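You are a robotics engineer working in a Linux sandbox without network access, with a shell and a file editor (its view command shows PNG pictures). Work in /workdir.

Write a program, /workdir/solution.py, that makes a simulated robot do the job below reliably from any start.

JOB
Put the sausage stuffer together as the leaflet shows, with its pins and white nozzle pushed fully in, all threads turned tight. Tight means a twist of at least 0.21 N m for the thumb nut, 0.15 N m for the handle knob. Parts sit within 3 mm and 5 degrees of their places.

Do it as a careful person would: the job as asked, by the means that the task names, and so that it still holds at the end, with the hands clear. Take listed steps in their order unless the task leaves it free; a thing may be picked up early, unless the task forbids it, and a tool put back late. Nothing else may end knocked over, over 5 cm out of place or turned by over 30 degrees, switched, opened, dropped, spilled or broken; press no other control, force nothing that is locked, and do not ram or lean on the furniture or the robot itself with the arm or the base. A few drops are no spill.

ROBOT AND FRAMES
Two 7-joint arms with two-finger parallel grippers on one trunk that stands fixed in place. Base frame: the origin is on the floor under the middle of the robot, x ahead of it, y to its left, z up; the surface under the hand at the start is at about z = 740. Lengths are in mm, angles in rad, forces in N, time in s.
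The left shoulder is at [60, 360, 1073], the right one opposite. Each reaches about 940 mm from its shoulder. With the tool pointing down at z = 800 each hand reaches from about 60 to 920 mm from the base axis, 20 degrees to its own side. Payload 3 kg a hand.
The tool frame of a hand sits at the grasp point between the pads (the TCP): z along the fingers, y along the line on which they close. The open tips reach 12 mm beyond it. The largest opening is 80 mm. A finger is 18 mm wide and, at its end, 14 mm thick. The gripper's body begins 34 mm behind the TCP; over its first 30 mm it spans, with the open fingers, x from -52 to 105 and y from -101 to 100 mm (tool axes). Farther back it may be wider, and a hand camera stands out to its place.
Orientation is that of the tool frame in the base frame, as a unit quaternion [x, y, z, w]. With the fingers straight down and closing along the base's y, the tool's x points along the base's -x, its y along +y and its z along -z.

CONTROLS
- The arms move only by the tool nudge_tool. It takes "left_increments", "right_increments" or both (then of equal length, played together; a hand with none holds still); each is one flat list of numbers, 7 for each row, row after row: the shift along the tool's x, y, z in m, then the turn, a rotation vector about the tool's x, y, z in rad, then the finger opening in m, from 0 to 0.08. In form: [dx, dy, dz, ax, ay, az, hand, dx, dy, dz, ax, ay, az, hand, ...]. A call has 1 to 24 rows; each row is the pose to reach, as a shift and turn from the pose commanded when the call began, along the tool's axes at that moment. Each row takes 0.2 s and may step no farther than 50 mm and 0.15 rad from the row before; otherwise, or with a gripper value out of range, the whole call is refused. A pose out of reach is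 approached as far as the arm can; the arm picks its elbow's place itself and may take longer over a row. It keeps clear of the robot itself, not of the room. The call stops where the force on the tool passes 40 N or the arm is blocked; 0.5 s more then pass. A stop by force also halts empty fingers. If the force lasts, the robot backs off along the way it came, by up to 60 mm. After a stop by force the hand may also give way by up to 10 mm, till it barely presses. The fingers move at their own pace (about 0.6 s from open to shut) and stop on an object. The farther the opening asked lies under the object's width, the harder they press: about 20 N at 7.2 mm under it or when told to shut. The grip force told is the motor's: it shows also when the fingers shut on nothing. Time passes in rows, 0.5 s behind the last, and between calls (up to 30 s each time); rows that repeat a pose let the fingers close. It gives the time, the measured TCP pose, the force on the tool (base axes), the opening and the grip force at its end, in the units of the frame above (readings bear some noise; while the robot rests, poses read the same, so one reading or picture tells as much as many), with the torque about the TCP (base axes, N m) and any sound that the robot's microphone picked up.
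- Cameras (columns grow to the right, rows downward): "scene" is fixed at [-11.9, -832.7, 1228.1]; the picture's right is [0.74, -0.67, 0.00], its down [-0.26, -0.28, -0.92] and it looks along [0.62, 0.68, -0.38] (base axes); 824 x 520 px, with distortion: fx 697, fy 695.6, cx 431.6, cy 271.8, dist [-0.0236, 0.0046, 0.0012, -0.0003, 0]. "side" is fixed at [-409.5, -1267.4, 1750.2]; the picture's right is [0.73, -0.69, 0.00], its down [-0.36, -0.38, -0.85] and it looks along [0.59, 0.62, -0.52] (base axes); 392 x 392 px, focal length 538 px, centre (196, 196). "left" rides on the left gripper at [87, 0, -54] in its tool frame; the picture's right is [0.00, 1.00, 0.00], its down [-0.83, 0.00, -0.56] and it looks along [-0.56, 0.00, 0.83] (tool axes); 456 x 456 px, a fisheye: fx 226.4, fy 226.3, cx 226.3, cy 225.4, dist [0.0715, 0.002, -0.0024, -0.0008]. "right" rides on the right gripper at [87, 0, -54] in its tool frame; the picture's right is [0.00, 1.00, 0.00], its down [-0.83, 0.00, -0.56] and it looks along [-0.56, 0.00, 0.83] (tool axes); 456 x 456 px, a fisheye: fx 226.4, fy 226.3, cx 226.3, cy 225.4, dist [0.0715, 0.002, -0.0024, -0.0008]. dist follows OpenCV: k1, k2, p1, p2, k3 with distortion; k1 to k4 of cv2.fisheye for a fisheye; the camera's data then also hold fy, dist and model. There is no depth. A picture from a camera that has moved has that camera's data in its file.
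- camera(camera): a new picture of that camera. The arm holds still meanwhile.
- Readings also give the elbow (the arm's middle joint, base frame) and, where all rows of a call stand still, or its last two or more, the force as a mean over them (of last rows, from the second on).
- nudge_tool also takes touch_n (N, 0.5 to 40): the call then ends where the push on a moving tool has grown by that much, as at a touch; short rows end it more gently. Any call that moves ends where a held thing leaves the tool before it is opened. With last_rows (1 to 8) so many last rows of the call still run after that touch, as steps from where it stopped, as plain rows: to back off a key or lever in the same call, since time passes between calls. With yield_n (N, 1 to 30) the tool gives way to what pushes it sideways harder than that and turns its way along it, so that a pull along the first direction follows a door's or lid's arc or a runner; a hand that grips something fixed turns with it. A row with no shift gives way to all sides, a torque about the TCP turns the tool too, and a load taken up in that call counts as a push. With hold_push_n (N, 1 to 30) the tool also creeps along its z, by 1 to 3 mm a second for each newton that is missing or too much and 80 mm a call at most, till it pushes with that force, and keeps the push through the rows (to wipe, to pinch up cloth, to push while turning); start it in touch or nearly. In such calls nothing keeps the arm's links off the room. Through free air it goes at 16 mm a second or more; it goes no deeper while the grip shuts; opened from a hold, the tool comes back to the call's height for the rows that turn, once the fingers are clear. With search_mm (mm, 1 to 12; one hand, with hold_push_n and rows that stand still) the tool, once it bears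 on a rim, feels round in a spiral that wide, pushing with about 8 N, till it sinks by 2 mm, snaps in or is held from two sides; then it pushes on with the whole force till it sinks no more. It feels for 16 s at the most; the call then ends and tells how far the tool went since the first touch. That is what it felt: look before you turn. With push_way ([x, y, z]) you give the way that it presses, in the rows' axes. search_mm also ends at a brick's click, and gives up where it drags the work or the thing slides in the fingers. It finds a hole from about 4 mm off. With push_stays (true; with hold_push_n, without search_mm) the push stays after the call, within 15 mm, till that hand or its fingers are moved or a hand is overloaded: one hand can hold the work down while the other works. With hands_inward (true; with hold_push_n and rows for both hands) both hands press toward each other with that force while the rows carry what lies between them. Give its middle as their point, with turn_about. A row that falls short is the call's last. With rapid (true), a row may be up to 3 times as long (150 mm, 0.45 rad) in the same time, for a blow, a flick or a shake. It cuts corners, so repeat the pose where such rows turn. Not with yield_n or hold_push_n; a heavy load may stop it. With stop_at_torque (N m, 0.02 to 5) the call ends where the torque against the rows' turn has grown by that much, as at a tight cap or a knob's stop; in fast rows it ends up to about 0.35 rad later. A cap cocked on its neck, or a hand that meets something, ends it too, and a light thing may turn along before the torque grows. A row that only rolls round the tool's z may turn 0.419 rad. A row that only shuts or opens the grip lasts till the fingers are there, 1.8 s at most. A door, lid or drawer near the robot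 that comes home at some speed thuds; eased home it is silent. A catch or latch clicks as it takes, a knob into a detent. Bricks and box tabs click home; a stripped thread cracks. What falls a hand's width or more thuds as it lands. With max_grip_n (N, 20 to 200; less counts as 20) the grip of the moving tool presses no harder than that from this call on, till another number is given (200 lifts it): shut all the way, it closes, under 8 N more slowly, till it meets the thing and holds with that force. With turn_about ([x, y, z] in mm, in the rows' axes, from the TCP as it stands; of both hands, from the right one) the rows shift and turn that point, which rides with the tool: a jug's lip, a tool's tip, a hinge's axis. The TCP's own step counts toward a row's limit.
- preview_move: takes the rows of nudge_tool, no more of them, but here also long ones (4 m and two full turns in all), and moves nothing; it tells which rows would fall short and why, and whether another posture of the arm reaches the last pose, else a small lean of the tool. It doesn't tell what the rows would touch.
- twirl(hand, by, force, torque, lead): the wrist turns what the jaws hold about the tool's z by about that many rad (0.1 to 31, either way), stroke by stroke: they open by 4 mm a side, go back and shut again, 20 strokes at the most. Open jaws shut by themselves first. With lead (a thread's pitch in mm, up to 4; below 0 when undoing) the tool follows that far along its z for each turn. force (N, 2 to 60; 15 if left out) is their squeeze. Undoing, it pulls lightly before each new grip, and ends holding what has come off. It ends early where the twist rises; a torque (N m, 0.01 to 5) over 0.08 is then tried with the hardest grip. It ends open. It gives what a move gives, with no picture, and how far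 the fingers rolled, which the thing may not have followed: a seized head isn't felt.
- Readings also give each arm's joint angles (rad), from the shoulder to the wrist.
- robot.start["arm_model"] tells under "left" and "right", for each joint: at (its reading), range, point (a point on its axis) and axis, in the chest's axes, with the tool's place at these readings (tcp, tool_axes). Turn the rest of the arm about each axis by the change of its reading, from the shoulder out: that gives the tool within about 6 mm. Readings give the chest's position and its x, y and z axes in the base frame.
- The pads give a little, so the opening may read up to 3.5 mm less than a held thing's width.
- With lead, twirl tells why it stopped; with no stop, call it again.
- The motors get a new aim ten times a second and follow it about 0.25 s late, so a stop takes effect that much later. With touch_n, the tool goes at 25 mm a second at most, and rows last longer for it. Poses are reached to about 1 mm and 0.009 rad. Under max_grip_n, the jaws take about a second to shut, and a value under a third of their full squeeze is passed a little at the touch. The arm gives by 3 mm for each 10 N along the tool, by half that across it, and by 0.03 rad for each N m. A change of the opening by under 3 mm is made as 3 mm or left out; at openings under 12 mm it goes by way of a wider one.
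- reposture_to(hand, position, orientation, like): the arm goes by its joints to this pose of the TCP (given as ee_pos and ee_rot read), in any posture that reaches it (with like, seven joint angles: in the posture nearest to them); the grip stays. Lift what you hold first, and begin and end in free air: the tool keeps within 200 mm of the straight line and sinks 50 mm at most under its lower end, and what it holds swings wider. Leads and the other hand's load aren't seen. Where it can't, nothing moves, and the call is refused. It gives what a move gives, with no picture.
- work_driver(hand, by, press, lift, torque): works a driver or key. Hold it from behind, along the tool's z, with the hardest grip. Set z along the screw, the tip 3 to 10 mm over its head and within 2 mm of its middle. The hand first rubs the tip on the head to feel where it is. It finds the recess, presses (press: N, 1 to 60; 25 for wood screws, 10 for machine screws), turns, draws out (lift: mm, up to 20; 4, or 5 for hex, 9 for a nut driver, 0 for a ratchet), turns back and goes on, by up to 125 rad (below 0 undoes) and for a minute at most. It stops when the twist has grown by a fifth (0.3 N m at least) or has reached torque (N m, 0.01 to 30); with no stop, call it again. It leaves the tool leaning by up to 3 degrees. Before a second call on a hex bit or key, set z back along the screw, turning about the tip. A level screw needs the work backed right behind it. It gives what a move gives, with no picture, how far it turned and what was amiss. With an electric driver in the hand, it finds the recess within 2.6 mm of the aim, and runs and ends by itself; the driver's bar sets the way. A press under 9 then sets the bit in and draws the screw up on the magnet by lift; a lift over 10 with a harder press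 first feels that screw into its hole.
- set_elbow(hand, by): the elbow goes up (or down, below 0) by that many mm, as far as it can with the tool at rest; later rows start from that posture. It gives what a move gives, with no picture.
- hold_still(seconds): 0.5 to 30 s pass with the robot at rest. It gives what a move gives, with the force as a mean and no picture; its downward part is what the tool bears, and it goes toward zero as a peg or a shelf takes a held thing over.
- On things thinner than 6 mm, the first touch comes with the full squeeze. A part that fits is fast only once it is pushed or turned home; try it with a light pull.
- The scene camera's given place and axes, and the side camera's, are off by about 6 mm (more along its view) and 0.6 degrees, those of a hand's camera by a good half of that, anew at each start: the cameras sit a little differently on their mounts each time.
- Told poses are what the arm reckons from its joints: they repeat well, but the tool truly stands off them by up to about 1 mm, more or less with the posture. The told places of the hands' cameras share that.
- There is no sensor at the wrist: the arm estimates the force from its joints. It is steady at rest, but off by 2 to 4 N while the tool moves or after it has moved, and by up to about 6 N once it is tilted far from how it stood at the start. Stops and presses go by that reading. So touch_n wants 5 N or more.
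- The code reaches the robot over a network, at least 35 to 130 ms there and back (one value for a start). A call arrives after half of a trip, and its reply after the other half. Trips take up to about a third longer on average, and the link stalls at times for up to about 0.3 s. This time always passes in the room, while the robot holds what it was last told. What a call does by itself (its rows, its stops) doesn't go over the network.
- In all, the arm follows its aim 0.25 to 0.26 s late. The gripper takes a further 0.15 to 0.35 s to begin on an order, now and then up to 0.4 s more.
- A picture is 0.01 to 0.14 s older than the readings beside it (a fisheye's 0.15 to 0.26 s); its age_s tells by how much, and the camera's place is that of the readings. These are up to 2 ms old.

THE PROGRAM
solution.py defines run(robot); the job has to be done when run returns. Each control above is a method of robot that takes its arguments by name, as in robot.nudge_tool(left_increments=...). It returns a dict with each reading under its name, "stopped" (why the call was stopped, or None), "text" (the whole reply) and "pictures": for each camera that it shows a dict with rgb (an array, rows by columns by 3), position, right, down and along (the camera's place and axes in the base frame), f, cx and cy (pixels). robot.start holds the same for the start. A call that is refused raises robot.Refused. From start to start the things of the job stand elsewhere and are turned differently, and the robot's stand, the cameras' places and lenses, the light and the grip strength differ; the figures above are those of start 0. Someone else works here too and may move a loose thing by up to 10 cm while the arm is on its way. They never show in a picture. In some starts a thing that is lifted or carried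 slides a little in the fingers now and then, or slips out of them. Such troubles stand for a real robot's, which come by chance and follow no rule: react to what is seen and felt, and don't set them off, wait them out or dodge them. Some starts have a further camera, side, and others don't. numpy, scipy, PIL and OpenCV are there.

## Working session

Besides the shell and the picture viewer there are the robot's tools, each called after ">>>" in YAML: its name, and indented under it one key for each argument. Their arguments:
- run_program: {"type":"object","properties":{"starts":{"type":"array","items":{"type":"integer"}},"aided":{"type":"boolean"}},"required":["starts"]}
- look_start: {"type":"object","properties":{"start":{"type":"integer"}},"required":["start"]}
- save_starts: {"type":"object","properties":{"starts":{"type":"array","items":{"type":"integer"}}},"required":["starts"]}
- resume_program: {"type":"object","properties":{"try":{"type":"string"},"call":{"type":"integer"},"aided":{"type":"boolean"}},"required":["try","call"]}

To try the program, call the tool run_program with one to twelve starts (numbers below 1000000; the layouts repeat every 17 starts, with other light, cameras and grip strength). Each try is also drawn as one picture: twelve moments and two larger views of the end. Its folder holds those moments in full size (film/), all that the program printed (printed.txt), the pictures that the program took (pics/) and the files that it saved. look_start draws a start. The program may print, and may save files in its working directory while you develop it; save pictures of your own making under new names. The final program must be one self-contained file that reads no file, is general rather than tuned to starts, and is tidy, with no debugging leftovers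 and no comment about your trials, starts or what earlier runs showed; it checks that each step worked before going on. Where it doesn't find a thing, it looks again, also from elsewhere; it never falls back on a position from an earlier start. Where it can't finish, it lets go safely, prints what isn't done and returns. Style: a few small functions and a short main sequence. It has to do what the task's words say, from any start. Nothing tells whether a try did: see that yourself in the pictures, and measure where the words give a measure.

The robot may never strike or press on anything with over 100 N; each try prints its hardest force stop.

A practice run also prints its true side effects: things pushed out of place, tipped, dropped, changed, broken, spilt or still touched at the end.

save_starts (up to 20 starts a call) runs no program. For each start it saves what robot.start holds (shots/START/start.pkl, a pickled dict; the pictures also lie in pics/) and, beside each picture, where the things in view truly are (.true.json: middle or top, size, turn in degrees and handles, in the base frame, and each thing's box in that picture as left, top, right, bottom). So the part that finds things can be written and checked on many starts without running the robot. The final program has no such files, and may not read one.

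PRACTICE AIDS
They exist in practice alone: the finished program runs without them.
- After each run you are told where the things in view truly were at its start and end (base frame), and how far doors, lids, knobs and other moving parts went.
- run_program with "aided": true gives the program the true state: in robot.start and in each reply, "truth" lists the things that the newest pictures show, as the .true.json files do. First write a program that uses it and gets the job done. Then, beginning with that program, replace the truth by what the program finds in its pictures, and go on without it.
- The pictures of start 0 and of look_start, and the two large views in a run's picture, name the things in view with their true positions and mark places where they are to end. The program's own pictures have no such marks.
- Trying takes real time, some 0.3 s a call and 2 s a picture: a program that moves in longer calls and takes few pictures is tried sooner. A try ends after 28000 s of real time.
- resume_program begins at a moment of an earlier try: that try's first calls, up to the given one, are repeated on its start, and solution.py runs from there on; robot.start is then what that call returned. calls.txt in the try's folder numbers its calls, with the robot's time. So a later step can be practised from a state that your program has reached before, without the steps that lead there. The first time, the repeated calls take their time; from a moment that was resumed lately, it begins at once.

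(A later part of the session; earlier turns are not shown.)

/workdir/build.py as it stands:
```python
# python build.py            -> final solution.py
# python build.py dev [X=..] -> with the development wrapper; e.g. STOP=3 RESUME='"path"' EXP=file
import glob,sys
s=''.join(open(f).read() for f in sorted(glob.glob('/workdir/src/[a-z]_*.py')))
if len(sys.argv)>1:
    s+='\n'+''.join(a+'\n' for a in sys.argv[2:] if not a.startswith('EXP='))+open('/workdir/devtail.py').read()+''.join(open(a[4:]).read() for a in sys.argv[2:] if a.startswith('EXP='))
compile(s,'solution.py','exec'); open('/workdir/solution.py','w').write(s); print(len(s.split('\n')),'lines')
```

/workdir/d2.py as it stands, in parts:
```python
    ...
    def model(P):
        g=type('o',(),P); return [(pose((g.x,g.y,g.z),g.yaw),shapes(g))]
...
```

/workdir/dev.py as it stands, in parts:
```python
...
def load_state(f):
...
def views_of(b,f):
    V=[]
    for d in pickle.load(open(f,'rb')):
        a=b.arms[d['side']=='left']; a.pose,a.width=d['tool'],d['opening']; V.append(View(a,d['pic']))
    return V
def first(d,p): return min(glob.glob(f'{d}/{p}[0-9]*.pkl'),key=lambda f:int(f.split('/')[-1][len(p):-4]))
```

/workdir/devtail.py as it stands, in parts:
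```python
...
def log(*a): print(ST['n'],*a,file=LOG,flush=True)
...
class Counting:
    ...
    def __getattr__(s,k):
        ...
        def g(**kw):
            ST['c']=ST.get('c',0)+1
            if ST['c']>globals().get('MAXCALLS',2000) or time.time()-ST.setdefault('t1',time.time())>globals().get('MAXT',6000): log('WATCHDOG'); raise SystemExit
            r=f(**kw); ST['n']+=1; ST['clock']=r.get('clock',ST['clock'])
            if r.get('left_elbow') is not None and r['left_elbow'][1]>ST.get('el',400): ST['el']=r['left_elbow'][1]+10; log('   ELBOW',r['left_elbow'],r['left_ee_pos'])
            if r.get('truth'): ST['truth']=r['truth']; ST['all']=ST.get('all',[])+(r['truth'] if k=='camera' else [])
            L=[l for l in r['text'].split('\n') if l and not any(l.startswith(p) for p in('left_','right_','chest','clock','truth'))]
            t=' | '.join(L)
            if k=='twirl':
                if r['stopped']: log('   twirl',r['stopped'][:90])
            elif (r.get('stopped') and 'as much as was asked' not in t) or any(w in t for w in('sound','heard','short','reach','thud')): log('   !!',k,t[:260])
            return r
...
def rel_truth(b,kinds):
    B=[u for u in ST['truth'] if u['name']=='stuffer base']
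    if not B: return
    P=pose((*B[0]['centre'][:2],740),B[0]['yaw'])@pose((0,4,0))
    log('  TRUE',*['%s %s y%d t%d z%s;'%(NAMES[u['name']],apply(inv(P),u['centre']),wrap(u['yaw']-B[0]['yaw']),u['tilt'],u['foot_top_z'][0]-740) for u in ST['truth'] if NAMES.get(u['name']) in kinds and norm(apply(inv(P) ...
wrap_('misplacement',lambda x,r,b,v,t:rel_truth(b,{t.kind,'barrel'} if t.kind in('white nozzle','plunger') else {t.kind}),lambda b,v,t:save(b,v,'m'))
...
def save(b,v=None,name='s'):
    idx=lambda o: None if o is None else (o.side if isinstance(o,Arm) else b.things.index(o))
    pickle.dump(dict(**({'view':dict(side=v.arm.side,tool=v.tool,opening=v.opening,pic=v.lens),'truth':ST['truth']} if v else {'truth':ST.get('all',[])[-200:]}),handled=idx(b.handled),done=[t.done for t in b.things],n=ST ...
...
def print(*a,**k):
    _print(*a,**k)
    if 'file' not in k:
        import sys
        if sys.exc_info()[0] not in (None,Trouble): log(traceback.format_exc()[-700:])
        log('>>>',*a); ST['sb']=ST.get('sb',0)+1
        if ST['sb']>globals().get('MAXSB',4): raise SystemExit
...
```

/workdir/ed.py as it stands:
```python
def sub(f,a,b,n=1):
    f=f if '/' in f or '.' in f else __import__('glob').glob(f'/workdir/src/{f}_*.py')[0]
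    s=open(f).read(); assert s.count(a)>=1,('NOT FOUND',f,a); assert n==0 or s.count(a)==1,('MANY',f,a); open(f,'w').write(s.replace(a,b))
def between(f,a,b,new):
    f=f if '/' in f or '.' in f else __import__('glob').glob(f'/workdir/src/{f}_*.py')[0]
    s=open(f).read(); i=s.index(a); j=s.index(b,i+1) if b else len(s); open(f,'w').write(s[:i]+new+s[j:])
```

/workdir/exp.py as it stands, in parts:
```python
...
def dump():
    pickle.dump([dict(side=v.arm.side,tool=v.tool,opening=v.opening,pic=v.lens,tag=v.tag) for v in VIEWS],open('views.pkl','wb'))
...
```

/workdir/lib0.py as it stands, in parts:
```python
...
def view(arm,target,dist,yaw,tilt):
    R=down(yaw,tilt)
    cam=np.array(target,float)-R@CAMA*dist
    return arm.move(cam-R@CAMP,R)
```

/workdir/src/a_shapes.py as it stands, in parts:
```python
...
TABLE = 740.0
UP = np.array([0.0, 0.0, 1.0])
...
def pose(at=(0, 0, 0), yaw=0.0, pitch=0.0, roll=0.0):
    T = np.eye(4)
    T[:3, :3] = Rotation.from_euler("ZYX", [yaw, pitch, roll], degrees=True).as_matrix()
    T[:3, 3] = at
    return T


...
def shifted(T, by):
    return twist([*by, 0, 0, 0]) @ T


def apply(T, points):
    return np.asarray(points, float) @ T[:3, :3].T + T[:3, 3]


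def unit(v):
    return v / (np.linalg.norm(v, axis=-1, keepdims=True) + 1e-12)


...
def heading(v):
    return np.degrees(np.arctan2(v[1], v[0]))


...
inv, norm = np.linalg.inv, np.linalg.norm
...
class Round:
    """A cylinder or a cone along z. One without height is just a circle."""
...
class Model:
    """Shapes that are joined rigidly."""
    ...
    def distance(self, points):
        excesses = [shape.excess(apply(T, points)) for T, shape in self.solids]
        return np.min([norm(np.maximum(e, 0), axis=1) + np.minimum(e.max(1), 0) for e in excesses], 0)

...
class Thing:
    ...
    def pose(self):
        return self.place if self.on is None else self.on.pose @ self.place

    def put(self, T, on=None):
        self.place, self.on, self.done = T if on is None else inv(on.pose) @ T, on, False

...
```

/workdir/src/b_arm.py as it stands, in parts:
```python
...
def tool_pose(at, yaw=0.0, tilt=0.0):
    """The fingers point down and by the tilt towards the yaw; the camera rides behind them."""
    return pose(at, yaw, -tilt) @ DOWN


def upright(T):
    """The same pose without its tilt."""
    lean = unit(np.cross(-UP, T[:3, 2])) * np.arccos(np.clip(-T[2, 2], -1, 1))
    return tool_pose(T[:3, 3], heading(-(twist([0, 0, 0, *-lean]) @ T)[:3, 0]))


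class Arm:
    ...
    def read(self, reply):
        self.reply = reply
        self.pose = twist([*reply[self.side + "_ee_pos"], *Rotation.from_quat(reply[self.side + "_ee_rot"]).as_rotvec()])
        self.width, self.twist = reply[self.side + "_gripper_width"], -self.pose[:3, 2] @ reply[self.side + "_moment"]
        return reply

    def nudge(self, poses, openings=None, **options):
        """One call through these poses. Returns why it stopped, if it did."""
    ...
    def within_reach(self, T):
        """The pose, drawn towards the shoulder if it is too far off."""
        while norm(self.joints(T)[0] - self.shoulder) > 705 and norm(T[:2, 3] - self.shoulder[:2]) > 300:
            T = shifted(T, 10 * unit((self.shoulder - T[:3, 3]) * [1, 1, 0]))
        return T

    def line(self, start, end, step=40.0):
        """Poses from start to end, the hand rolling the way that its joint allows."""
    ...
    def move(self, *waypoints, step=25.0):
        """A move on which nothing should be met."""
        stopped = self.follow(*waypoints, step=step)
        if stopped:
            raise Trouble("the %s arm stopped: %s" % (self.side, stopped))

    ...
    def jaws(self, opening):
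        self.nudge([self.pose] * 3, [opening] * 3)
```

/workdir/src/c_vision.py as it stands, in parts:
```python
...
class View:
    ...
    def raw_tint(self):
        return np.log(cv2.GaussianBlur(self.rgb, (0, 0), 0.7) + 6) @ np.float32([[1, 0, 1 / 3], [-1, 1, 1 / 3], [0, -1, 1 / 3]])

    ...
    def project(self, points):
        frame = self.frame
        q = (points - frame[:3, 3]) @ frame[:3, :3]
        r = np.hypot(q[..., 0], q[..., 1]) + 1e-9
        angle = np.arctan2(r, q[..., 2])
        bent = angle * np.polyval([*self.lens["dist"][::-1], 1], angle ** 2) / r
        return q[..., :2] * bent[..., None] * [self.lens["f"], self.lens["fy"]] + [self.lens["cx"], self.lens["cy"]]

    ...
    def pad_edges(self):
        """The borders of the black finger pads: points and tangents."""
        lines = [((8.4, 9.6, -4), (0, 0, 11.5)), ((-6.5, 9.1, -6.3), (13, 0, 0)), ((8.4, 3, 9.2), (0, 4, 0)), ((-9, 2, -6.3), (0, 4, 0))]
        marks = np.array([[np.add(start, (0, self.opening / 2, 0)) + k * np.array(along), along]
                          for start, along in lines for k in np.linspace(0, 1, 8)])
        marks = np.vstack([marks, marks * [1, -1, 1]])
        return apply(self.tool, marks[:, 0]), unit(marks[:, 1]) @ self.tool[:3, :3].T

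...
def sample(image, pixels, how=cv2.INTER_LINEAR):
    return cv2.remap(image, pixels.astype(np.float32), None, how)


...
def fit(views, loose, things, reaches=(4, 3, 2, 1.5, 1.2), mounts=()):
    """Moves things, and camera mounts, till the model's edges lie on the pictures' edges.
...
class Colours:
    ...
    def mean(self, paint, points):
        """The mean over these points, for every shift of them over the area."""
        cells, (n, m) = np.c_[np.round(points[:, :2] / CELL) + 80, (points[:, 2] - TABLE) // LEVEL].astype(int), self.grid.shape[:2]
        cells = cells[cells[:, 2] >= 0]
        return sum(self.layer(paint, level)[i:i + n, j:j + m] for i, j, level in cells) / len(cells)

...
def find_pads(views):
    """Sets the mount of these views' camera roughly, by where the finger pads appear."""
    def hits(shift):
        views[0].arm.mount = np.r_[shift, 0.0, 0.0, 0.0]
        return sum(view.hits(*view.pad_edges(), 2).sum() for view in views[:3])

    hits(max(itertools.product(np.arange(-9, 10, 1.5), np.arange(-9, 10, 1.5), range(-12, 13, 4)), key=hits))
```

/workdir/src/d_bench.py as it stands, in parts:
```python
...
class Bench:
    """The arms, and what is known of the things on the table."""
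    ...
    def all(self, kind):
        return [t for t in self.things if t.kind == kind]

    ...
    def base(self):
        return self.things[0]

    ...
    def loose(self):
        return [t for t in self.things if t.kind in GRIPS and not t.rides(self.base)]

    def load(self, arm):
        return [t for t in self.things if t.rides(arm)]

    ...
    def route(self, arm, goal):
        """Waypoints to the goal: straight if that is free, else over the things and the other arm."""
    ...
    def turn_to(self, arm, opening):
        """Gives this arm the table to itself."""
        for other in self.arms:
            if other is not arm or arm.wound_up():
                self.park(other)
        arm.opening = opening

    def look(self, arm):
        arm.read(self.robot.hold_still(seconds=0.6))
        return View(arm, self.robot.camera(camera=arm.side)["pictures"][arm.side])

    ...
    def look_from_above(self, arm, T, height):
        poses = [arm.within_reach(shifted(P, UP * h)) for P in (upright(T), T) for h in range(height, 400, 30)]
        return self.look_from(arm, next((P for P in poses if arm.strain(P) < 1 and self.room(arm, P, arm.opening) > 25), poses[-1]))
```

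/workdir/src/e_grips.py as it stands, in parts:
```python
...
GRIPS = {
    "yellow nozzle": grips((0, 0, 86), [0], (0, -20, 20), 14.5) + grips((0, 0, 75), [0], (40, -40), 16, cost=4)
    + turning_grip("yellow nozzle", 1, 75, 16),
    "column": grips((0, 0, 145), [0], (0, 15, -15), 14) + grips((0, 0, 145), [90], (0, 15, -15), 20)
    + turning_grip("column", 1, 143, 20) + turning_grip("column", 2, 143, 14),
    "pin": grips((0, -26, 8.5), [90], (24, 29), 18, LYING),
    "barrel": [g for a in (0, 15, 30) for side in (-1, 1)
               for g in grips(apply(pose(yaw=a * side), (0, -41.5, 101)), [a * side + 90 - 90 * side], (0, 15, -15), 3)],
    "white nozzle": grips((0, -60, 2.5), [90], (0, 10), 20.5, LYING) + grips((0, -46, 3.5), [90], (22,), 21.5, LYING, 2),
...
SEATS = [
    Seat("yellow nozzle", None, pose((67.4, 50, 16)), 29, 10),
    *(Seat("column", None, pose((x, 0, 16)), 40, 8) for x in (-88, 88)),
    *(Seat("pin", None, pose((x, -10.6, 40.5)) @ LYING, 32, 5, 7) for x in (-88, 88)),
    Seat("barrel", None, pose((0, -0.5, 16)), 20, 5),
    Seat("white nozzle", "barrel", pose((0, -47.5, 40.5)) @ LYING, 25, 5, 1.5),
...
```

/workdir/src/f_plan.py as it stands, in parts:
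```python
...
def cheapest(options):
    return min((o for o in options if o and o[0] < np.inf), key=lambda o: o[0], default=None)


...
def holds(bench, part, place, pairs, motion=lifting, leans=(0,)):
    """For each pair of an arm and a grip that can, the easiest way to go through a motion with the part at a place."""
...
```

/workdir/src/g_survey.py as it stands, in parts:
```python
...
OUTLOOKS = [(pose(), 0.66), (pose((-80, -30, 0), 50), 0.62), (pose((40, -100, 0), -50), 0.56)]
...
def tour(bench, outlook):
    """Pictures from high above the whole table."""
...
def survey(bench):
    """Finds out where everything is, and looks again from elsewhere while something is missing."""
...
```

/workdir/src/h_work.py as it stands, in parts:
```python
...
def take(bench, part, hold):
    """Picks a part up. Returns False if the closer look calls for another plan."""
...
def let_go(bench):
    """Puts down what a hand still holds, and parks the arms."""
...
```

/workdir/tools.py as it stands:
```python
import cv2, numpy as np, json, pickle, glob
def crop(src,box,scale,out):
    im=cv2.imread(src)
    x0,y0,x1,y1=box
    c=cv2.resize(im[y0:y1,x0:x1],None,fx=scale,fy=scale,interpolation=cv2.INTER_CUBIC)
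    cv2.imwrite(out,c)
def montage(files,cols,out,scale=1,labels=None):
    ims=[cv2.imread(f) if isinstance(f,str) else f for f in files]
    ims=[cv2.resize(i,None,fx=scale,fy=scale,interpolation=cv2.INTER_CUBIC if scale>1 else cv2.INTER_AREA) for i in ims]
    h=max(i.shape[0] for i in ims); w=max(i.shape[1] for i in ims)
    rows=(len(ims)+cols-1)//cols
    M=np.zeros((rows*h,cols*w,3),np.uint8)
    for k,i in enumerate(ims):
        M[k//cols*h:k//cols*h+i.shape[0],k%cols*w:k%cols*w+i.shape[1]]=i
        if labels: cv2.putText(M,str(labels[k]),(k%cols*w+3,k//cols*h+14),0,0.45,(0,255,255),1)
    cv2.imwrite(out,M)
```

```bash
cd /workdir; export OMP_NUM_THREADS=1; grep -n "def montage" -A12 tools.py; cat > v/s30.py <<'E'
exec(open('/workdir/dev.py').read())
d='/workdir/runs/058_start30'; b=load_state(d+'/s81.pkl'); V=views_of(b,d+'/views81.pkl')
a=b.arms[0]; ims=[]
for m in (a.mount.copy(),np.r_[1.95,4.33,-2.17,np.radians([-.18,-.16,-.28])]):
  a.mount=m
  for v in (V[0],V[2]):
    px=v.project(v.pad_edges()[0]); lo=np.array([70,130.]); s=3.2
    im=cv2.warpAffine(v.rgb,np.array([[s,0,-lo[0]*s],[0,s,-lo[1]*s]]),(1020,240),flags=cv2.INTER_CUBIC)
    im=(255*np.clip(im/255,0,1)**(1/1.4)).astype(np.uint8)[...,::-1].copy()
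    for q in (px-lo)*s: cv2.circle(im,(int(q[0]*4),int(q[1]*4)),3,(255,255,0),-1,cv2.LINE_AA,2)
    ims.append(im)
print(px.min(0),px.max(0))
cv2.imwrite('/workdir/v/a.png',np.vstack(ims))
def hits(shift):
    a.mount = np.r_[shift, 0.0, 0.0, 0.0]
    return sum(view.hits(*view.pad_edges(), 2).mean() for view in V[:3])/3
R=sorted(((hits(s),s) for s in itertools.product(np.arange(-9, 10, 1.5), np.arange(-9, 10, 1.5), range(-12, 13, 4))),reverse=True)
for r in R[:12]: print('%.2f'%r[0],np.array(r[1]))
E
python v/s30.py
```

```text
7:def montage(files,cols,out,scale=1,labels=None):
8-    ims=[cv2.imread(f) if isinstance(f,str) else f for f in files]
9-    ims=[cv2.resize(i,None,fx=scale,fy=scale,interpolation=cv2.INTER_CUBIC if scale>1 else cv2.INTER_AREA) for i in ims]
10-    h=max(i.shape[0] for i in ims); w=max(i.shape[1] for i in ims)
11-    rows=(len(ims)+cols-1)//cols
12-    M=np.zeros((rows*h,cols*w,3),np.uint8)
13-    for k,i in enumerate(ims):
14-        M[k//cols*h:k//cols*h+i.shape[0],k%cols*w:k%cols*w+i.shape[1]]=i
15-        if labels: cv2.putText(M,str(labels[k]),(k%cols*w+3,k//cols*h+14),0,0.45,(0,255,255),1)
16-    cv2.imwrite(out,M)
[108.12 276.  ] [339.39 327.06]
0.63 [ -3.    1.5 -12. ]
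0.61 [ 1.5  4.5 -4. ]
0.60 [ 1.5  3.  -4. ]
0.60 [0. 6. 0.]
0.57 [ 4.5  3.  -8. ]
0.54 [4.5 6.  0. ]
0.54 [ -3.   0. -12.]
0.53 [ 4.5  7.5 12. ]
0.52 [ 3.   4.5 -4. ]
0.51 [ 4.5  9.  -4. ]
0.49 [-1.5  3.  -8. ]
0.49 [ 3.  3. -4.]
```

View /workdir/v/a.png

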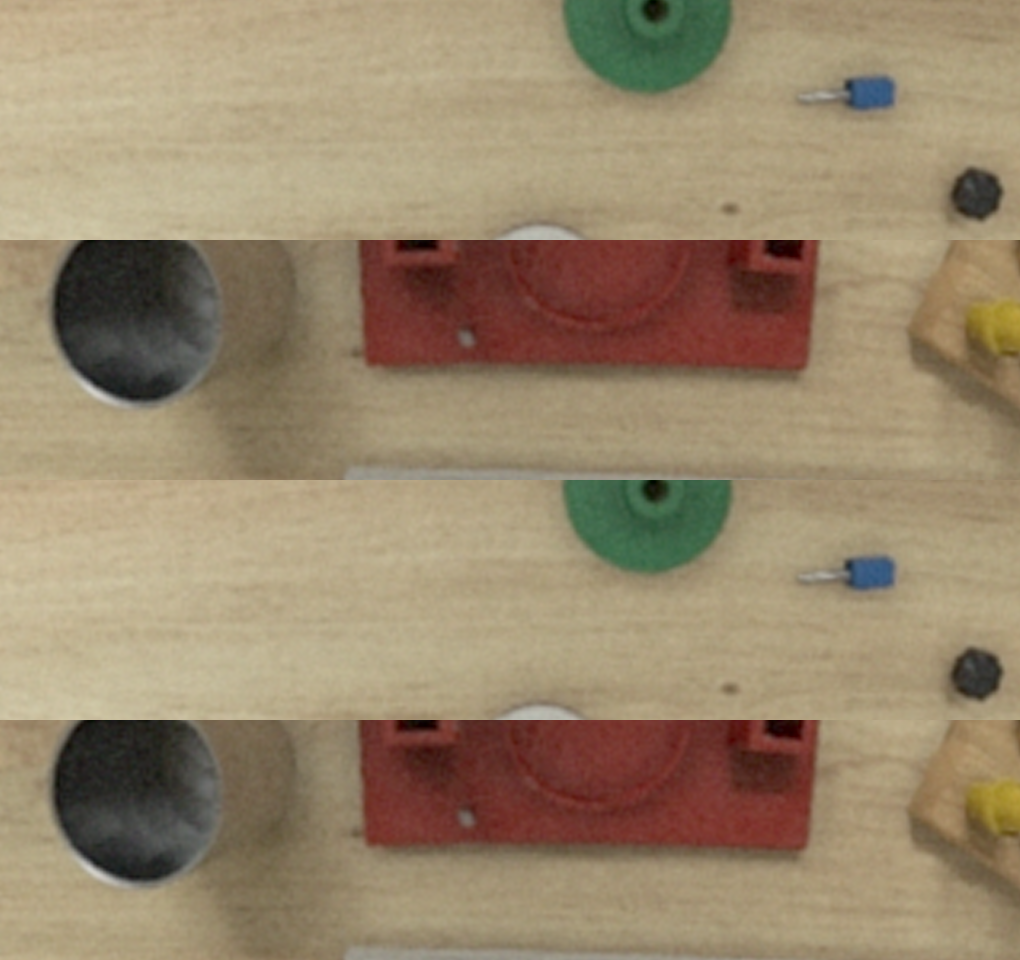

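```bash
cd /workdir; export OMP_NUM_THREADS=1; cat > v/s30.py <<'E'
exec(open('/workdir/dev.py').read())
d='/workdir/runs/058_start30'; b=load_state(d+'/s81.pkl'); V=views_of(b,d+'/views81.pkl')
a=b.arms[0]; ims=[]
for m in (a.mount.copy(),np.r_[1.95,4.33,-2.17,np.radians([-.18,-.16,-.28])]):
  a.mount=m
  for v in (V[0],):
   row=[]
   for x in (75,285):
    px=v.project(v.pad_edges()[0]); lo=np.array([x,260.]); s=5.5
    im=cv2.warpAffine(v.rgb,np.array([[s,0,-lo[0]*s],[0,s,-lo[1]*s]]),(500,450),flags=cv2.INTER_CUBIC)
    im=(255*np.clip(im/255,0,1)**(1/1.4)).astype(np.uint8)[...,::-1].copy()
    for q in (px-lo)*s: cv2.circle(im,(int(q[0]*4),int(q[1]*4)),5,(255,255,0),-1,cv2.LINE_AA,2)
    row.append(im)
   ims.append(np.hstack(row))
cv2.imwrite('/workdir/v/a.png',np.vstack(ims))
E
python v/s30.py
```

```text
(no output)
```

View /workdir/v/a.png

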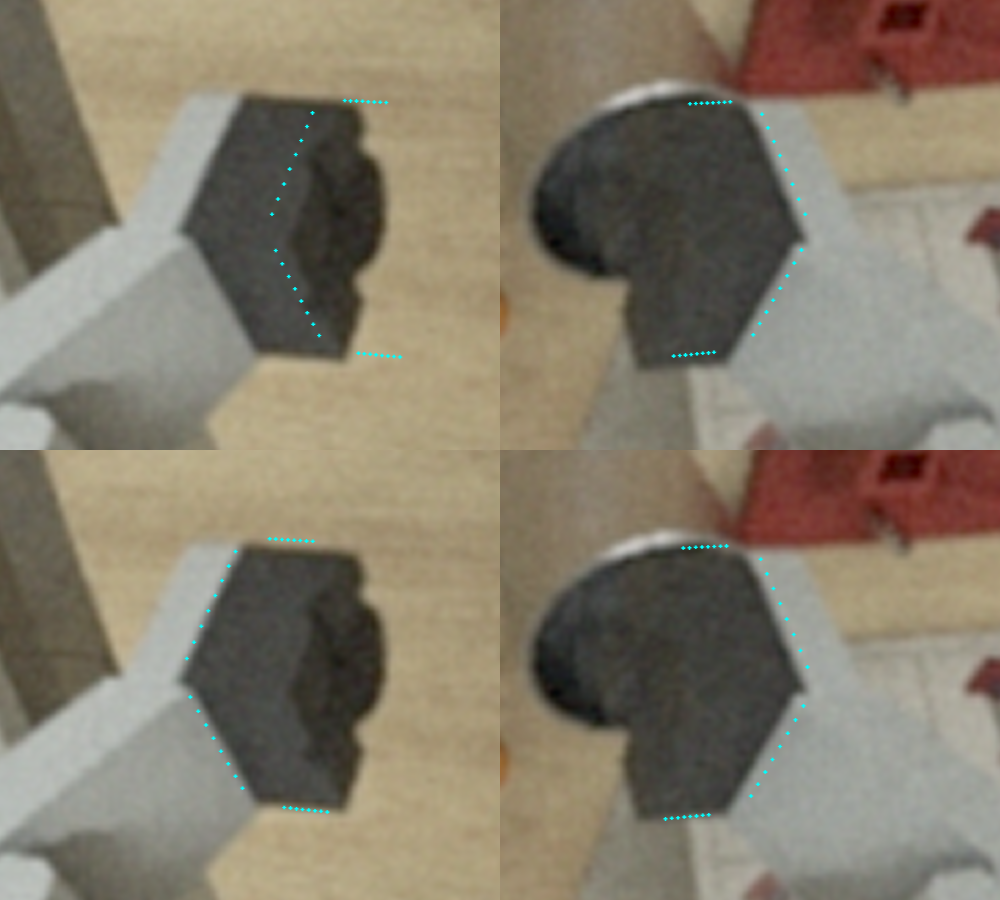

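```bash
cd /workdir; export OMP_NUM_THREADS=1; cat > v/e2.py <<'E'
exec(open('/workdir/ed.py').read())
between('c','def find_pads',None,'''def find_pads(views):
    """Sets the mount of these views' camera roughly, by where the black finger pads stand out."""
    view, brightness = views[0], np.mean([view.raw_tint()[..., 2] for view in views], 0)

    def contrast(shift):
        view.arm.mount = np.r_[shift, 0.0, 0.0, 0.0]
        borders = view.project(view.pad_edges()[0]).reshape(2, -1, 2)
        out = 3 * unit(borders - borders.mean(1, keepdims=True))
        return (sample(brightness, borders + out) - sample(brightness, borders - out)).mean() - (norm(shift) / 40) ** 2

    contrast(max(itertools.product(np.arange(-12, 13, 1.2), np.arange(-12, 13, 1.2), range(-18, 19, 3)), key=contrast))
''')
E
python v/e2.py; cat > v/pads.py <<'E'
exec(open('/workdir/dev.py').read())
import sys,time
for d in sorted(glob.glob('/workdir/runs/05[458]_start*'))[int(sys.argv[1])::2]:
    k=int(d.split('start')[1]); f=first(d,'views'); b=load_state(f.replace('views','s')); V=views_of(b,f); s=str(k)
    for a in b.arms:
        W=[v for v in V if v.arm is a][:4]; m=a.mount.copy(); t0=time.time(); find_pads(W); m1=a.mount.copy(); t=time.time()-t0; fit(W,{},[],(4,2.5,1.5),[a])
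        s+='  %s grid %s fit %s %.1fs'%(m[:3].round(1),(m1-m)[:3].round(1),(a.mount-m)[:3].round(1),t)
    print(s,flush=True)
E
python v/pads.py 0 > v/o0 & python v/pads.py 1 > v/o1; wait; cat v/o0 v/o1 | sed 's/  */ /g'
```

```text
11 [ 0.1 -1.5 -3.9] grid [-0.1 0.3 -2.1] fit [ 0.1 0.5 -0.3] 1.1s [-0.2 2. 1.4] grid [ 0.2 -0.8 -1.4] fit [ 0.2 -0.2 -0.6] 1.1s
9 [-0.9 0.1 -6.1] grid [-0.3 1.1 0.1] fit [ 0.1 0.2 -0.6] 1.1s [ 1.1 0.6 -7.5] grid [ 1.3 -0.6 -1.5] fit [ 0.6 0. -0.3] 1.2s
10 [ 1.6 1.6 -0.6] grid [-0.4 -0.4 -2.4] fit [ 0.1 0.6 -0.1] 1.2s [-1.3 0.1 2.9] grid [ 0.1 -1.3 0.1] fit [ 0.2 -0.9 -0.2] 1.2s
14 [0.7 0.4 2. ] grid [ 0.5 -0.4 -2. ] fit [ 0.1 0. -0.5] 1.2s [ 0.7 -4. -6.3] grid [0.5 0.4 0.3] fit [1.1 0.2 0.4] 1.2s
2 [-1.1 2.7 -3.6] grid [-0.1 -0.3 -2.4] fit [ 0.1 -0.4 -0.6] 1.2s [-0.6 2.5 5.7] grid [ 0.6 -0.1 0.3] fit [ 0.3 0.2 -0.5] 1.1s
4 [ 0.1 1.9 -1.7] grid [-0.1 -1.9 -1.3] fit [ 0.3 -0.6 0.7] 1.1s [ 2.6 -0.8 -5. ] grid [-0.2 0.8 -1. ] fit [ 0.1 0.5 -0.3] 1.2s
6 [ 0.2 0.5 -4.3] grid [-0.2 -0.5 -1.7] fit [-0.5 -0.1 -0.4] 1.2s [ 3.9 3.2 -6.5] grid [-0.3 -0.8 0.5] fit [-1.1 -0.5 0. ] 1.2s
9 [-1.3 -0.2 -6.6] grid [0.1 1.4 0.6] fit [0.2 0.4 0.2] 1.1s [ 1.2 0.7 -7.6] grid [ 1.2 -0.7 -1.4] fit [ 0.4 -0.1 -0.3] 1.2s
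27 [-1.5 -4.3 -5. ] grid [ 0.3 -1.7 -1. ] fit [ 0.2 -0.4 0.7] 1.2s [ 1.3 2.1 -0.2] grid [-0.1 0.3 0.2] fit [ 0.1 0.3 -0.1] 1.2s
29 [ 0.3 2.3 -1. ] grid [-0.3 0.1 -2. ] fit [ 0. 0.2 -0.3] 1.2s [-1.1 -0.8 -5.1] grid [-0.1 0.8 -0.9] fit [-0.4 0.6 -0.4] 1.2s
31 [0.1 1.4 1.4] grid [-0.1 -1.4 -1.4] fit [-0.2 -0.3 -0.1] 1.2s [-3.5 0.4 1.5] grid [-0.1 -0.4 -1.5] fit [ 0.5 -0.4 0.2] 1.1s
34 [ 1.3 -0.1 5.6] grid [-1.3 0.1 0.4] fit [-0.5 0.5 -0.5] 1.1s [-2. -0.8 3.7] grid [-0.4 -1.6 -0.7] fit [-0.5 -0.2 -0.1] 1.2s
36 [ 1.5 2.6 -0.7] grid [-0.3 -0.2 -2.3] fit [ 0.2 -0.2 -0.1] 1.1s [ 0.6 0.6 -7. ] grid [-0.6 -0.6 -2. ] fit [-0.7 0. -0.2] 1.0s
38 [1.7 1.6 6.5] grid [-0.5 0.8 -0.5] fit [ 0.1 0.3 -0.2] 1.2s [-0.4 -0.1 1.5] grid [ 0.4 0.1 -1.5] fit [ 0.1 0.2 -0.2] 1.2s
13 [ 0.2 -2.3 -0.6] grid [-0.2 1.1 0.6] fit [-0.1 0.5 0. ] 1.1s [-0.2 0.5 -5.1] grid [ 0.2 -0.5 -0.9] fit [ 0.2 -0. 0. ] 1.1s
1 [-4.5 -2.8 -5.7] grid [-0.3 0.4 -0.3] fit [0.3 0.8 0.3] 1.1s [-4.6 2.6 -8.1] grid [-0.2 -0.2 -0.9] fit [ 0.2 -0.4 0.2] 1.2s
12 [ 0.2 -2.8 -2.1] grid [ 1. 0.4 -0.9] fit [ 0.4 0.5 -0.6] 1.2s [-2.4 1.8 8. ] grid [ 1.2 -0.6 -2. ] fit [ 0.8 0.7 -0.5] 1.2s
15 [ 3.9 -2.2 -2.3] grid [-0.3 -0.2 -0.7] fit [-0.6 0.1 -0.3] 1.2s [0.7 2.9 2.7] grid [0.5 0.7 0.3] fit [ 0. 0.2 -0.2] 1.2s
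3 [-0.2 -1.1 -0.6] grid [ 0.2 -0.1 0.6] fit [ 0.6 0.4 -0.2] 1.2s [ 0.3 -1.5 -1.1] grid [ 0.9 -0.9 -1.9] fit [ 0.5 -0.4 -0.1] 1.1s
5 [-0.5 1.1 -0. ] grid [0.5 0.1 0. ] fit [0.6 0.3 0.1] 1.1s [0.4 2.2 5.2] grid [0.8 0.2 0.8] fit [ 0.4 -0.4 0.5] 1.2s
7 [2. 2.1 3.1] grid [ 0.4 0.3 -0.1] fit [0. 0.3 0.1] 1.2s [ 2.7 2. -4.8] grid [-0.3 0.4 -1.2] fit [-0.4 0.1 -0.2] 1.2s
26 [ 1.5 -4.2 7.7] grid [ 0.9 -0.6 -1.7] fit [ 0.5 0.5 -0.2] 1.1s [-0.7 0.6 1.4] grid [-0.5 0.6 -1.4] fit [-0.3 0.5 -0.5] 1.1s
28 [-2.3 -0.2 -2.1] grid [-0.1 -1. -0.9] fit [-0.3 -0.4 -0.3] 1.2s [-1.8 4.6 -2.7] grid [ 0.6 0.2 -0.3] fit [ 0.6 -0.1 -0.1] 1.1s
30 [-1.5 1.9 -9.5] grid [3.9 2.9 6.5] fit [3.6 2. 6.8] 1.1s [-1.6 1.1 -3.6] grid [-0.8 0.1 0.6] fit [-0.3 -0.4 -0.1] 1.1s
32 [ 3.2 3. -4.1] grid [ 0.4 -0.6 -1.9] fit [-0.3 -0.2 -0.3] 1.2s [-2.7 3.1 0.4] grid [ 0.3 0.5 -0.4] fit [ 0.5 0.4 -0.3] 1.1s
35 [ 1. -0.3 2.5] grid [-1. 0.3 0.5] fit [-0.5 0.4 -0.3] 1.1s [-0.4 1.5 -2.1] grid [ 0.4 -0.3 -0.9] fit [ 0.2 0.4 -0.2] 1.2s
37 [-3.2 1.4 1.2] grid [-0.4 -0.2 -1.2] fit [-0.1 0.3 -0.2] 1.1s [0.7 0.3 7.2] grid [-0.7 -0.3 -1.2] fit [-0.5 0.8 -0.7] 1.0s
```

```bash
cd /workdir; for d in runs/05[58]_start*; do awk -v d=${d##*/} '/PLAN/{p=$0} /take True/{t=$1} /left the tool/&&/!!/{print d, $1, "take@" t, substr(p,1,60); f=1} /SLID/{print d,"   slid",$1,"take@" t,substr(p,1,30), substr($0,index($0,"SLID"),50)} f&&/search/{print "        ",$0; f=0} f&&/SURVEY/{print "         (no search)"; f=0}' $d/log.txt; done | sed 's/  */ /g' | cut -c1-170
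```

```text
055_start10 slid 126 take@75 65 PLAN yellow nozzle SEAT lef SLID [ 1.2 -0.4 -3.6 1.9 5.3 -0.1] [ 0.0 0.0 0
055_start10 slid 162 take@75 65 PLAN yellow nozzle SEAT lef SLID [-0.2 0.2 1.1 0.3 4.1 -0.0] [ 0.0 0.0 0
055_start12 slid 430 take@395 382 PLAN bar SEAT right from [ SLID [ 2.0 -0.8 0.0 -0.0 -12.8 0.1] [ 0.0 
055_start14 slid 150 take@146 136 PLAN column to [ 511.0 -10 SLID [ 5.8 0.0 21.5 0.0 -0.8 0.0] [ 0.0 0.0 0
055_start14 376 take@374 362 PLAN pin SEAT right from [512.0 225.0] grip 0 cost 8 t 6
 407 search pin True [721.6 -79.7 748.0 24.8 113.7 113.7] agr 0.66/532 col 0.63
055_start14 slid 493 take@483 471 PLAN barrel SEAT right fro SLID [-5.9 -0.1 -0.7 0.1 0.7 -6.2] [ 0.0 0.0 0
055_start14 894 take@852 884 PLAN knob SEAT right from [ 740.0 -490.0] grip 0 cost 1 
 924 search knob True [ 777.1 -497.5 740.0 0.0 0.0 -0.0] agr 0.66/180 col 0.72
055_start3 46 take@ 36 PLAN pin to [ 431.0 -175.0] left from [509.0 -88.0] grip 
 77 search pin True [ 510.4 -82.5 748.0 37.6 -104.4 -104.4] agr 0.55/438 col 0.52
055_start4 slid 65 take@38 28 PLAN yellow nozzle SEAT lef SLID [ 2.4 -0.8 -3.4 -1.1 3.8 0.0] [ 0.0 -0.0 0
055_start4 slid 113 take@38 28 PLAN yellow nozzle SEAT lef SLID [-0.6 -0.1 1.0 -0.9 5.6 0.0] [ 0.0 0.0 0
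055_start4 slid 160 take@38 28 PLAN yellow nozzle SEAT lef SLID [ 0.0 0.4 3.5 1.4 1.4 -0.1] [ 0.0 0.0 -0
055_start4 slid 302 take@203 192 PLAN yellow nozzle SEAT le SLID [ 1.6 -0.1 -2.4 2.0 5.8 -0.1] [ 0.0 -0.0 0
055_start4 slid 325 take@203 192 PLAN yellow nozzle SEAT le SLID [ 0.3 -0.4 1.1 -2.5 2.8 0.1] [ 0.0 0.0 -0
055_start4 slid 396 take@369 358 PLAN yellow nozzle SEAT le SLID [ 1.5 -0.9 -3.0 -2.0 4.0 0.0] [ 0.0 0.0 0
055_start4 slid 420 take@369 358 PLAN yellow nozzle SEAT le SLID [-0.4 -0.1 0.2 0.1 4.5 -0.0] [ 0.0 0.0 0
055_start4 slid 456 take@369 358 PLAN yellow nozzle SEAT le SLID [-1.9 0.2 1.0 0.8 7.6 -0.1] [ 0.0 0.0 0
055_start5 slid 102 take@38 28 PLAN yellow nozzle SEAT lef SLID [-2.5 -0.2 0.6 1.9 -6.6 0.3] [ 0.0 0.0 0
055_start5 slid 215 take@212 202 PLAN pin SEAT left from [5 SLID [-1.4 0.5 21.2 0.0 -0.0 -0.0] [ 0.0 0.0 0
055_start5 slid 221 take@212 202 PLAN pin SEAT left from [5 SLID [ 5.4 -0.2 14.4 0.0 -0.0 0.0] [-0.0 0.0 0
055_start5 slid 227 take@212 202 PLAN pin SEAT left from [5 SLID [ 8.7 0.0 20.4 -0.0 -0.0 -0.0] [-0.0 0.0 0
055_start5 slid 239 take@212 202 PLAN pin SEAT left from [5 SLID [ 1.0 0.1 1.9 -0.0 0.0 -0.0] [-0.0 0.0 0
055_start5 slid 251 take@212 202 PLAN pin SEAT left from [5 SLID [ 1.0 -0.0 2.5 0.0 -0.0 -0.0] [-0.0 0.0 0
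055_start5 slid 311 take@212 202 PLAN pin SEAT left from [5 SLID [ 1.4 0.2 2.2 -0.0 0.0 -0.0] [ 0.0 0.0 -0
055_start5 slid 470 take@467 457 PLAN pin SEAT right from [ SLID [ 0.9 -0.1 -0.6 0.0 -0.0 0.0] [-0.0 -0.0 0
058_start26 slid 235 take@232 219 PLAN pin SEAT right from [ SLID [-0.6 0.1 0.0 -0.0 0.0 -0.0] [ 0.0 0.0 -0
058_start26 slid 338 take@334 324 PLAN plunger SEAT right fr SLID [-1.3 1.9 0.7 0.2 5.2 0.0] [ 0.0 0.0 0
058_start26 398 take@397 386 PLAN bar SEAT right from [531.0 71.0] grip 0 cost 9 t 6
 429 search bar True [538.6 63.2 740.0] up 1.00 agr 0.76/1043 col 0.61 true-est [ 0.0 -0.0 0.0] yaw 98.0 tilt 0
058_start26 478 take@477 466 PLAN nut SEAT right from [ 653.0 -340.0] grip 0 cost 5 t
 508 search nut False [0.0 0.0 0.0] up 1.00 agr 0.00/0 col 0.36 true-est [ 45.0 -212.0 48.0] yaw -73.0 tilt 51
058_start27 slid 282 take@278 268 PLAN pin SEAT right from [ SLID [ 0.0 0.2 11.1 -0.0 0.0 -0.0] [-0.0 0.0 -0
058_start27 slid 450 take@446 434 PLAN pin SEAT right from [ SLID [ 0.3 0.7 -0.0 -0.0 7.9 0.0] [ 0.0 0.0 0
058_start27 777 take@748 767 PLAN cover SEAT right from [ 541.0 -263.0] grip 2 cost 3
 808 search cover True [ 540.1 -265.8 740.0] up 1.00 agr 0.71/939 col 0.72 true-est [-1.0 1.0 0.0] yaw 13.0 tilt 0
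058_start28 slid 353 take@346 335 PLAN plunger SEAT right fr SLID [-1.0 -1.5 0.1 0.2 8.5 0.1] [ 0.0 0.0 0
058_start28 376 take@346 365 PLAN cover SEAT right from [ 537.0 -224.0] grip 0 cost 3
 407 search cover True [ 536.8 -224.5 740.0] up 1.00 agr 0.78/990 col 0.74 true-est [0.0 2.0 0.0] yaw -90.0 tilt 0
058_start28 418 take@346 407 PLAN cover SEAT right from [ 537.0 -224.0] grip 0 cost 3
 449 search cover True [ 536.4 -223.6 740.0] up 1.00 agr 0.76/989 col 0.75 true-est [1.0 1.0 0.0] yaw -90.0 tilt 0
058_start29 slid 83 take@77 65 PLAN yellow nozzle SEAT rig SLID [ 5.9 0.4 -0.1 0.1 -0.5 -0.0] [ 0.0 0.0 -0
058_start29 slid 234 take@228 218 PLAN pin SEAT right from [ SLID [-1.2 0.5 -0.9 -0.0 0.0 -0.0] [ 0.0 0.0 0
058_start29 278 take@277 266 PLAN barrel SEAT right from [ 695.0 -438.0] grip 0 cost 
 308 search barrel False [0.0 0.0 0.0] up 1.00 agr 0.00/0 col 0.28 true-est [ 821.0 -506.0 722.0] yaw 53.0 tilt 90
058_start34 473 take@472 456 PLAN bar SEAT right from [583.0 257.0] grip 0 cost 11 t 
 504 search bar True [576.5 250.8 740.0] up 1.00 agr 0.73/857 col 0.71 true-est [0.0 0.0 0.0] yaw 16.0 tilt 0
058_start34 626 take@625 613 PLAN nut to [446.0 0.0] left from [771.0 349.0] grip 0
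 656 search nut True [528.4 255.4 740.0] up 1.00 agr 0.71/223 col 0.59 true-est [-0.0 1.0 0.0] yaw -29.0 tilt 0
058_start35 slid 238 take@228 218 PLAN pin SEAT right from [ SLID [ 3.3 -0.5 -1.5 0.0 8.0 -0.0] [ 0.0 0.0 0
058_start35 slid 244 take@228 218 PLAN pin SEAT right from [ SLID [-0.6 0.3 1.0 -0.0 0.1 0.0] [ 0.0 0.0 0
058_start37 slid 104 take@95 85 PLAN yellow nozzle SEAT lef SLID [ 2.1 1.1 -3.3 1.0 0.0 -0.0] [ 0.0 0.0 0
058_start37 428 take@427 415 PLAN bar SEAT left from [559.0 302.0] grip 0 cost 7 t 65
 458 search bar True [616.1 193.3 740.0] up 1.00 agr 0.81/930 col 0.68 true-est [-0.0 1.0 0.0] yaw 134.0 tilt 0
058_start38 slid 201 take@198 185 PLAN pin SEAT left from [3 SLID [ 2.6 0.8 18.4 -0.0 24.0 -0.0] [ 0.0 0.0 -0
058_start38 slid 270 take@266 255 PLAN pin SEAT left from [7 SLID [-0.3 0.7 0.2 -0.0 16.0 -0.0] [-0.0 0.0 0
058_start38 slid 320 take@316 306 PLAN pin SEAT left from [7 SLID [-0.8 0.5 -1.5 -0.0 0.0 0.0] [ 0.0 0.0 0
058_start38 slid 365 take@358 346 PLAN barrel SEAT right fro SLID [-0.9 -0.8 -2.1 1.4 0.1 1.7] [ 0.0 0.0 0
```

```bash
cd /workdir; export OMP_NUM_THREADS=1; python - <<'E'
import pickle
s=pickle.load(open('/workdir/runs/058_start29/s308.pkl','rb')) if __import__('os').path.exists('/workdir/runs/058_start29/s308.pkl') else None
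import glob
f=sorted(glob.glob('/workdir/runs/058_start29/l[0-9]*.pkl'))[-1]
print(pickle.load(open(f,'rb'))['truth'][:3])
E
cat > v/x_drop.py <<'E'

def experiment(R):
    rng=np.random.default_rng(int(R.start['left_ee_pos'][0]*1000+R.start['right_ee_pos'][1]*10)%100000+7)
    b=Bench(R); survey(b); parts=b.loose(); out=[]; CL=[]
    def pack(v): return dict(side=v.arm.side,tool=v.tool,opening=v.opening,pic=v.lens,truth=ST['truth'])
    def true_of(t,near):
        U=[u for u in ST['truth'] if NAMES.get(u['name'])==t.kind and not any(o is not t and o.kind==t.kind and norm(apply(o.pose,o.model.middle)-u['centre'])<12 for o in b.things)]
        return min(U,key=lambda u:norm(near[:2]-u['centre'][:2])) if U else None
    for i in rng.permutation(len(parts)):
        t=parts[i]
        try:
            h=cheapest(x._replace(cost=x.cost+x.grip.cost) for x in holds(b,t,t.pose,itertools.product(b.arms,GRIPS[t.kind])))
            if not h or not take(b,t,h): log('SKIP',t.kind); continue
            a=h.arm; seat=[s for s in SEATS if s.kind==t.kind][-1 if rng.random()<.5 else 0]
            goal=a.within_reach(shifted(a.pose,(b.base.pose@seat.place@pose(UP*(seat.stroke+12)))[:3,3]+60*UP-t.pose[:3,3]))
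            way=b.route(a,goal); P=[T for x,y in zip((a.pose,*way),way) for T in a.line(x,y,25)]
            n=int(rng.random()**1.5*len(P)*.95)+1
            if n>4: a.move(*P[:n-3])
            Q=P[max(n-3,0) if n>4 else 0:n+2]; a.nudge(Q,[0]*(len(Q)-3)+[h.grip.opening]*3 if len(Q)>3 else [h.grip.opening]*len(Q)); a.jaws(h.grip.opening)
            at=apply(t.pose,t.model.middle); low=apply(t.pose,t.model.cloud)[:,2].min()-TABLE
            a.read(R.hold_still(seconds=3)); t.put(pose())
            a.move(a.within_reach(tool_pose((*a.pose[:2,3],max(a.pose[2,3],TABLE+330)),heading(-upright(a.pose)[:3,0]),-10)),step=40); b.look(a); u=true_of(t,at)
            log('DROP',t.kind,'from %.0f at'%low,at[:2].round(),u and ('-> %s z %s tilt %s'%(np.round(u['centre'][:2]-at[:2]),np.array(u['foot_top_z'])-740,u['tilt']),'base gap %.0f holder gap %.0f'%tuple(o.model.distance(apply(inv(o.pose),[u['centre']]))[0] for o in (b.base,b.all('holder')[0]))))
            if u:
                r=t.model.radius*(.8 if u['tilt']>10 else .6); t.put(pose(u['centre'])); t.model=Model(Round(r,(TABLE-u['centre'][2],u['foot_top_z'][1]-u['centre'][2])))
                t.kind_=t.kind; CL.append((b.things.index(t),at,u))
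            else: CL.append((b.things.index(t),at,None))
        except Trouble as e:
            log('TROUBLE',t.kind,e)
            try: let_go(b)
            except Trouble as e: log('TROUBLE2',e); break
    let_go(b); ST['all']=[]; ST['tour']=[]
    for outlook,_ in OUTLOOKS[:2]: tour(b,outlook)
    D=dict(drops=CL,tour=[pack(v) for v in ST['tour']],truth=ST['all'],close={})
    for i,at,u in CL:
        if not u or u['centre'][2]<735: continue
        c=np.array(u['centre']); a=min(b.arms,key=lambda a:norm(a.shoulder[:2]-c[:2])); D['close'][i]=[]
        try:
            b.turn_to(a,80)
            for yaw in(-60,60):
                T=tool_pose((*c[:2],TABLE+40),heading(c-a.shoulder)-45*a.sign+yaw)@pose((-30,0,0))
                D['close'][i].append(pack(b.look_from_above(a,T,120)))
        except Trouble as e: log('TROUBLE3',e)
    save(b,None,'z'); pickle.dump(D,open('drops.pkl','wb'))
E
python - <<'E'
exec(open('/workdir/ed.py').read())
sub('e','(0, -41.5, 101)','(0, -41.5, 88)')
E
python sim.py 1 2 3 4 5 6 7 > v/o0 & python sim.py 9 10 11 12 13 14 15 > v/o1; wait; cat v/o0 v/o1 | grep -o "^[0-9]* base\|>*barr[^ ]*\|TROUBLE.*" | tr '\n' ' '; python build.py dev EXP=v/x_drop.py
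```

```text
[{'name': 'stuffer base', 'centre': [702.0, -178.0, 768.0], 'size': [250.0, 148.0, 56.0], 'yaw': -91.0, 'tilt': 0, 'foot_top_z': [740.0, 796.0]}, {'name': 'column', 'centre': [711.0, 137.0, 834.0], 'size': [20.0, 14.0, 176.0], 'yaw': -83.0, 'tilt': 0, 'foot_top_z': [746.0, 922.0]}, {'name': 'lock pin', 'centre': [476.0, -256.0, 748.0], 'size': [18.0, 60.0, 16.0], 'yaw': -109.0, 'tilt': 0, 'foot_top_z': [740.0, 756.0]}]
1 base >barr:r1 barr:r0 2 base barr:r2 3 base barr:r0 4 base barr:r0 5 base barr:r2 6 base barr:r1 7 base barr:r0 9 base barr:r8 10 base >barr:r0 barr:r0 11 base barr:r3 12 base barr:r0 13 base >barr:r0 barr:r0 14 base >barr:r1 barr:r0 15 base barr:r0 1777 lines
```

```bash
cd /workdir; python - <<'E'
exec(open('/workdir/ed.py').read())
f='/workdir/v/x_drop.py'
sub(f,"o.kind==t.kind and","getattr(o,'kind_',o.kind)==t.kind and")
sub(f,"t.kind_=t.kind; CL","t.kind_=t.kind; t.kind='junk'; CL")
sub(f,"    save(b,None,'z');","    for t in b.things: t.kind=getattr(t,'kind_',t.kind)\n    save(b,None,'z');")
E
python build.py dev EXP=v/x_drop.py MAXCALLS=900 MAXT=3500
```

```text
1780 lines
```

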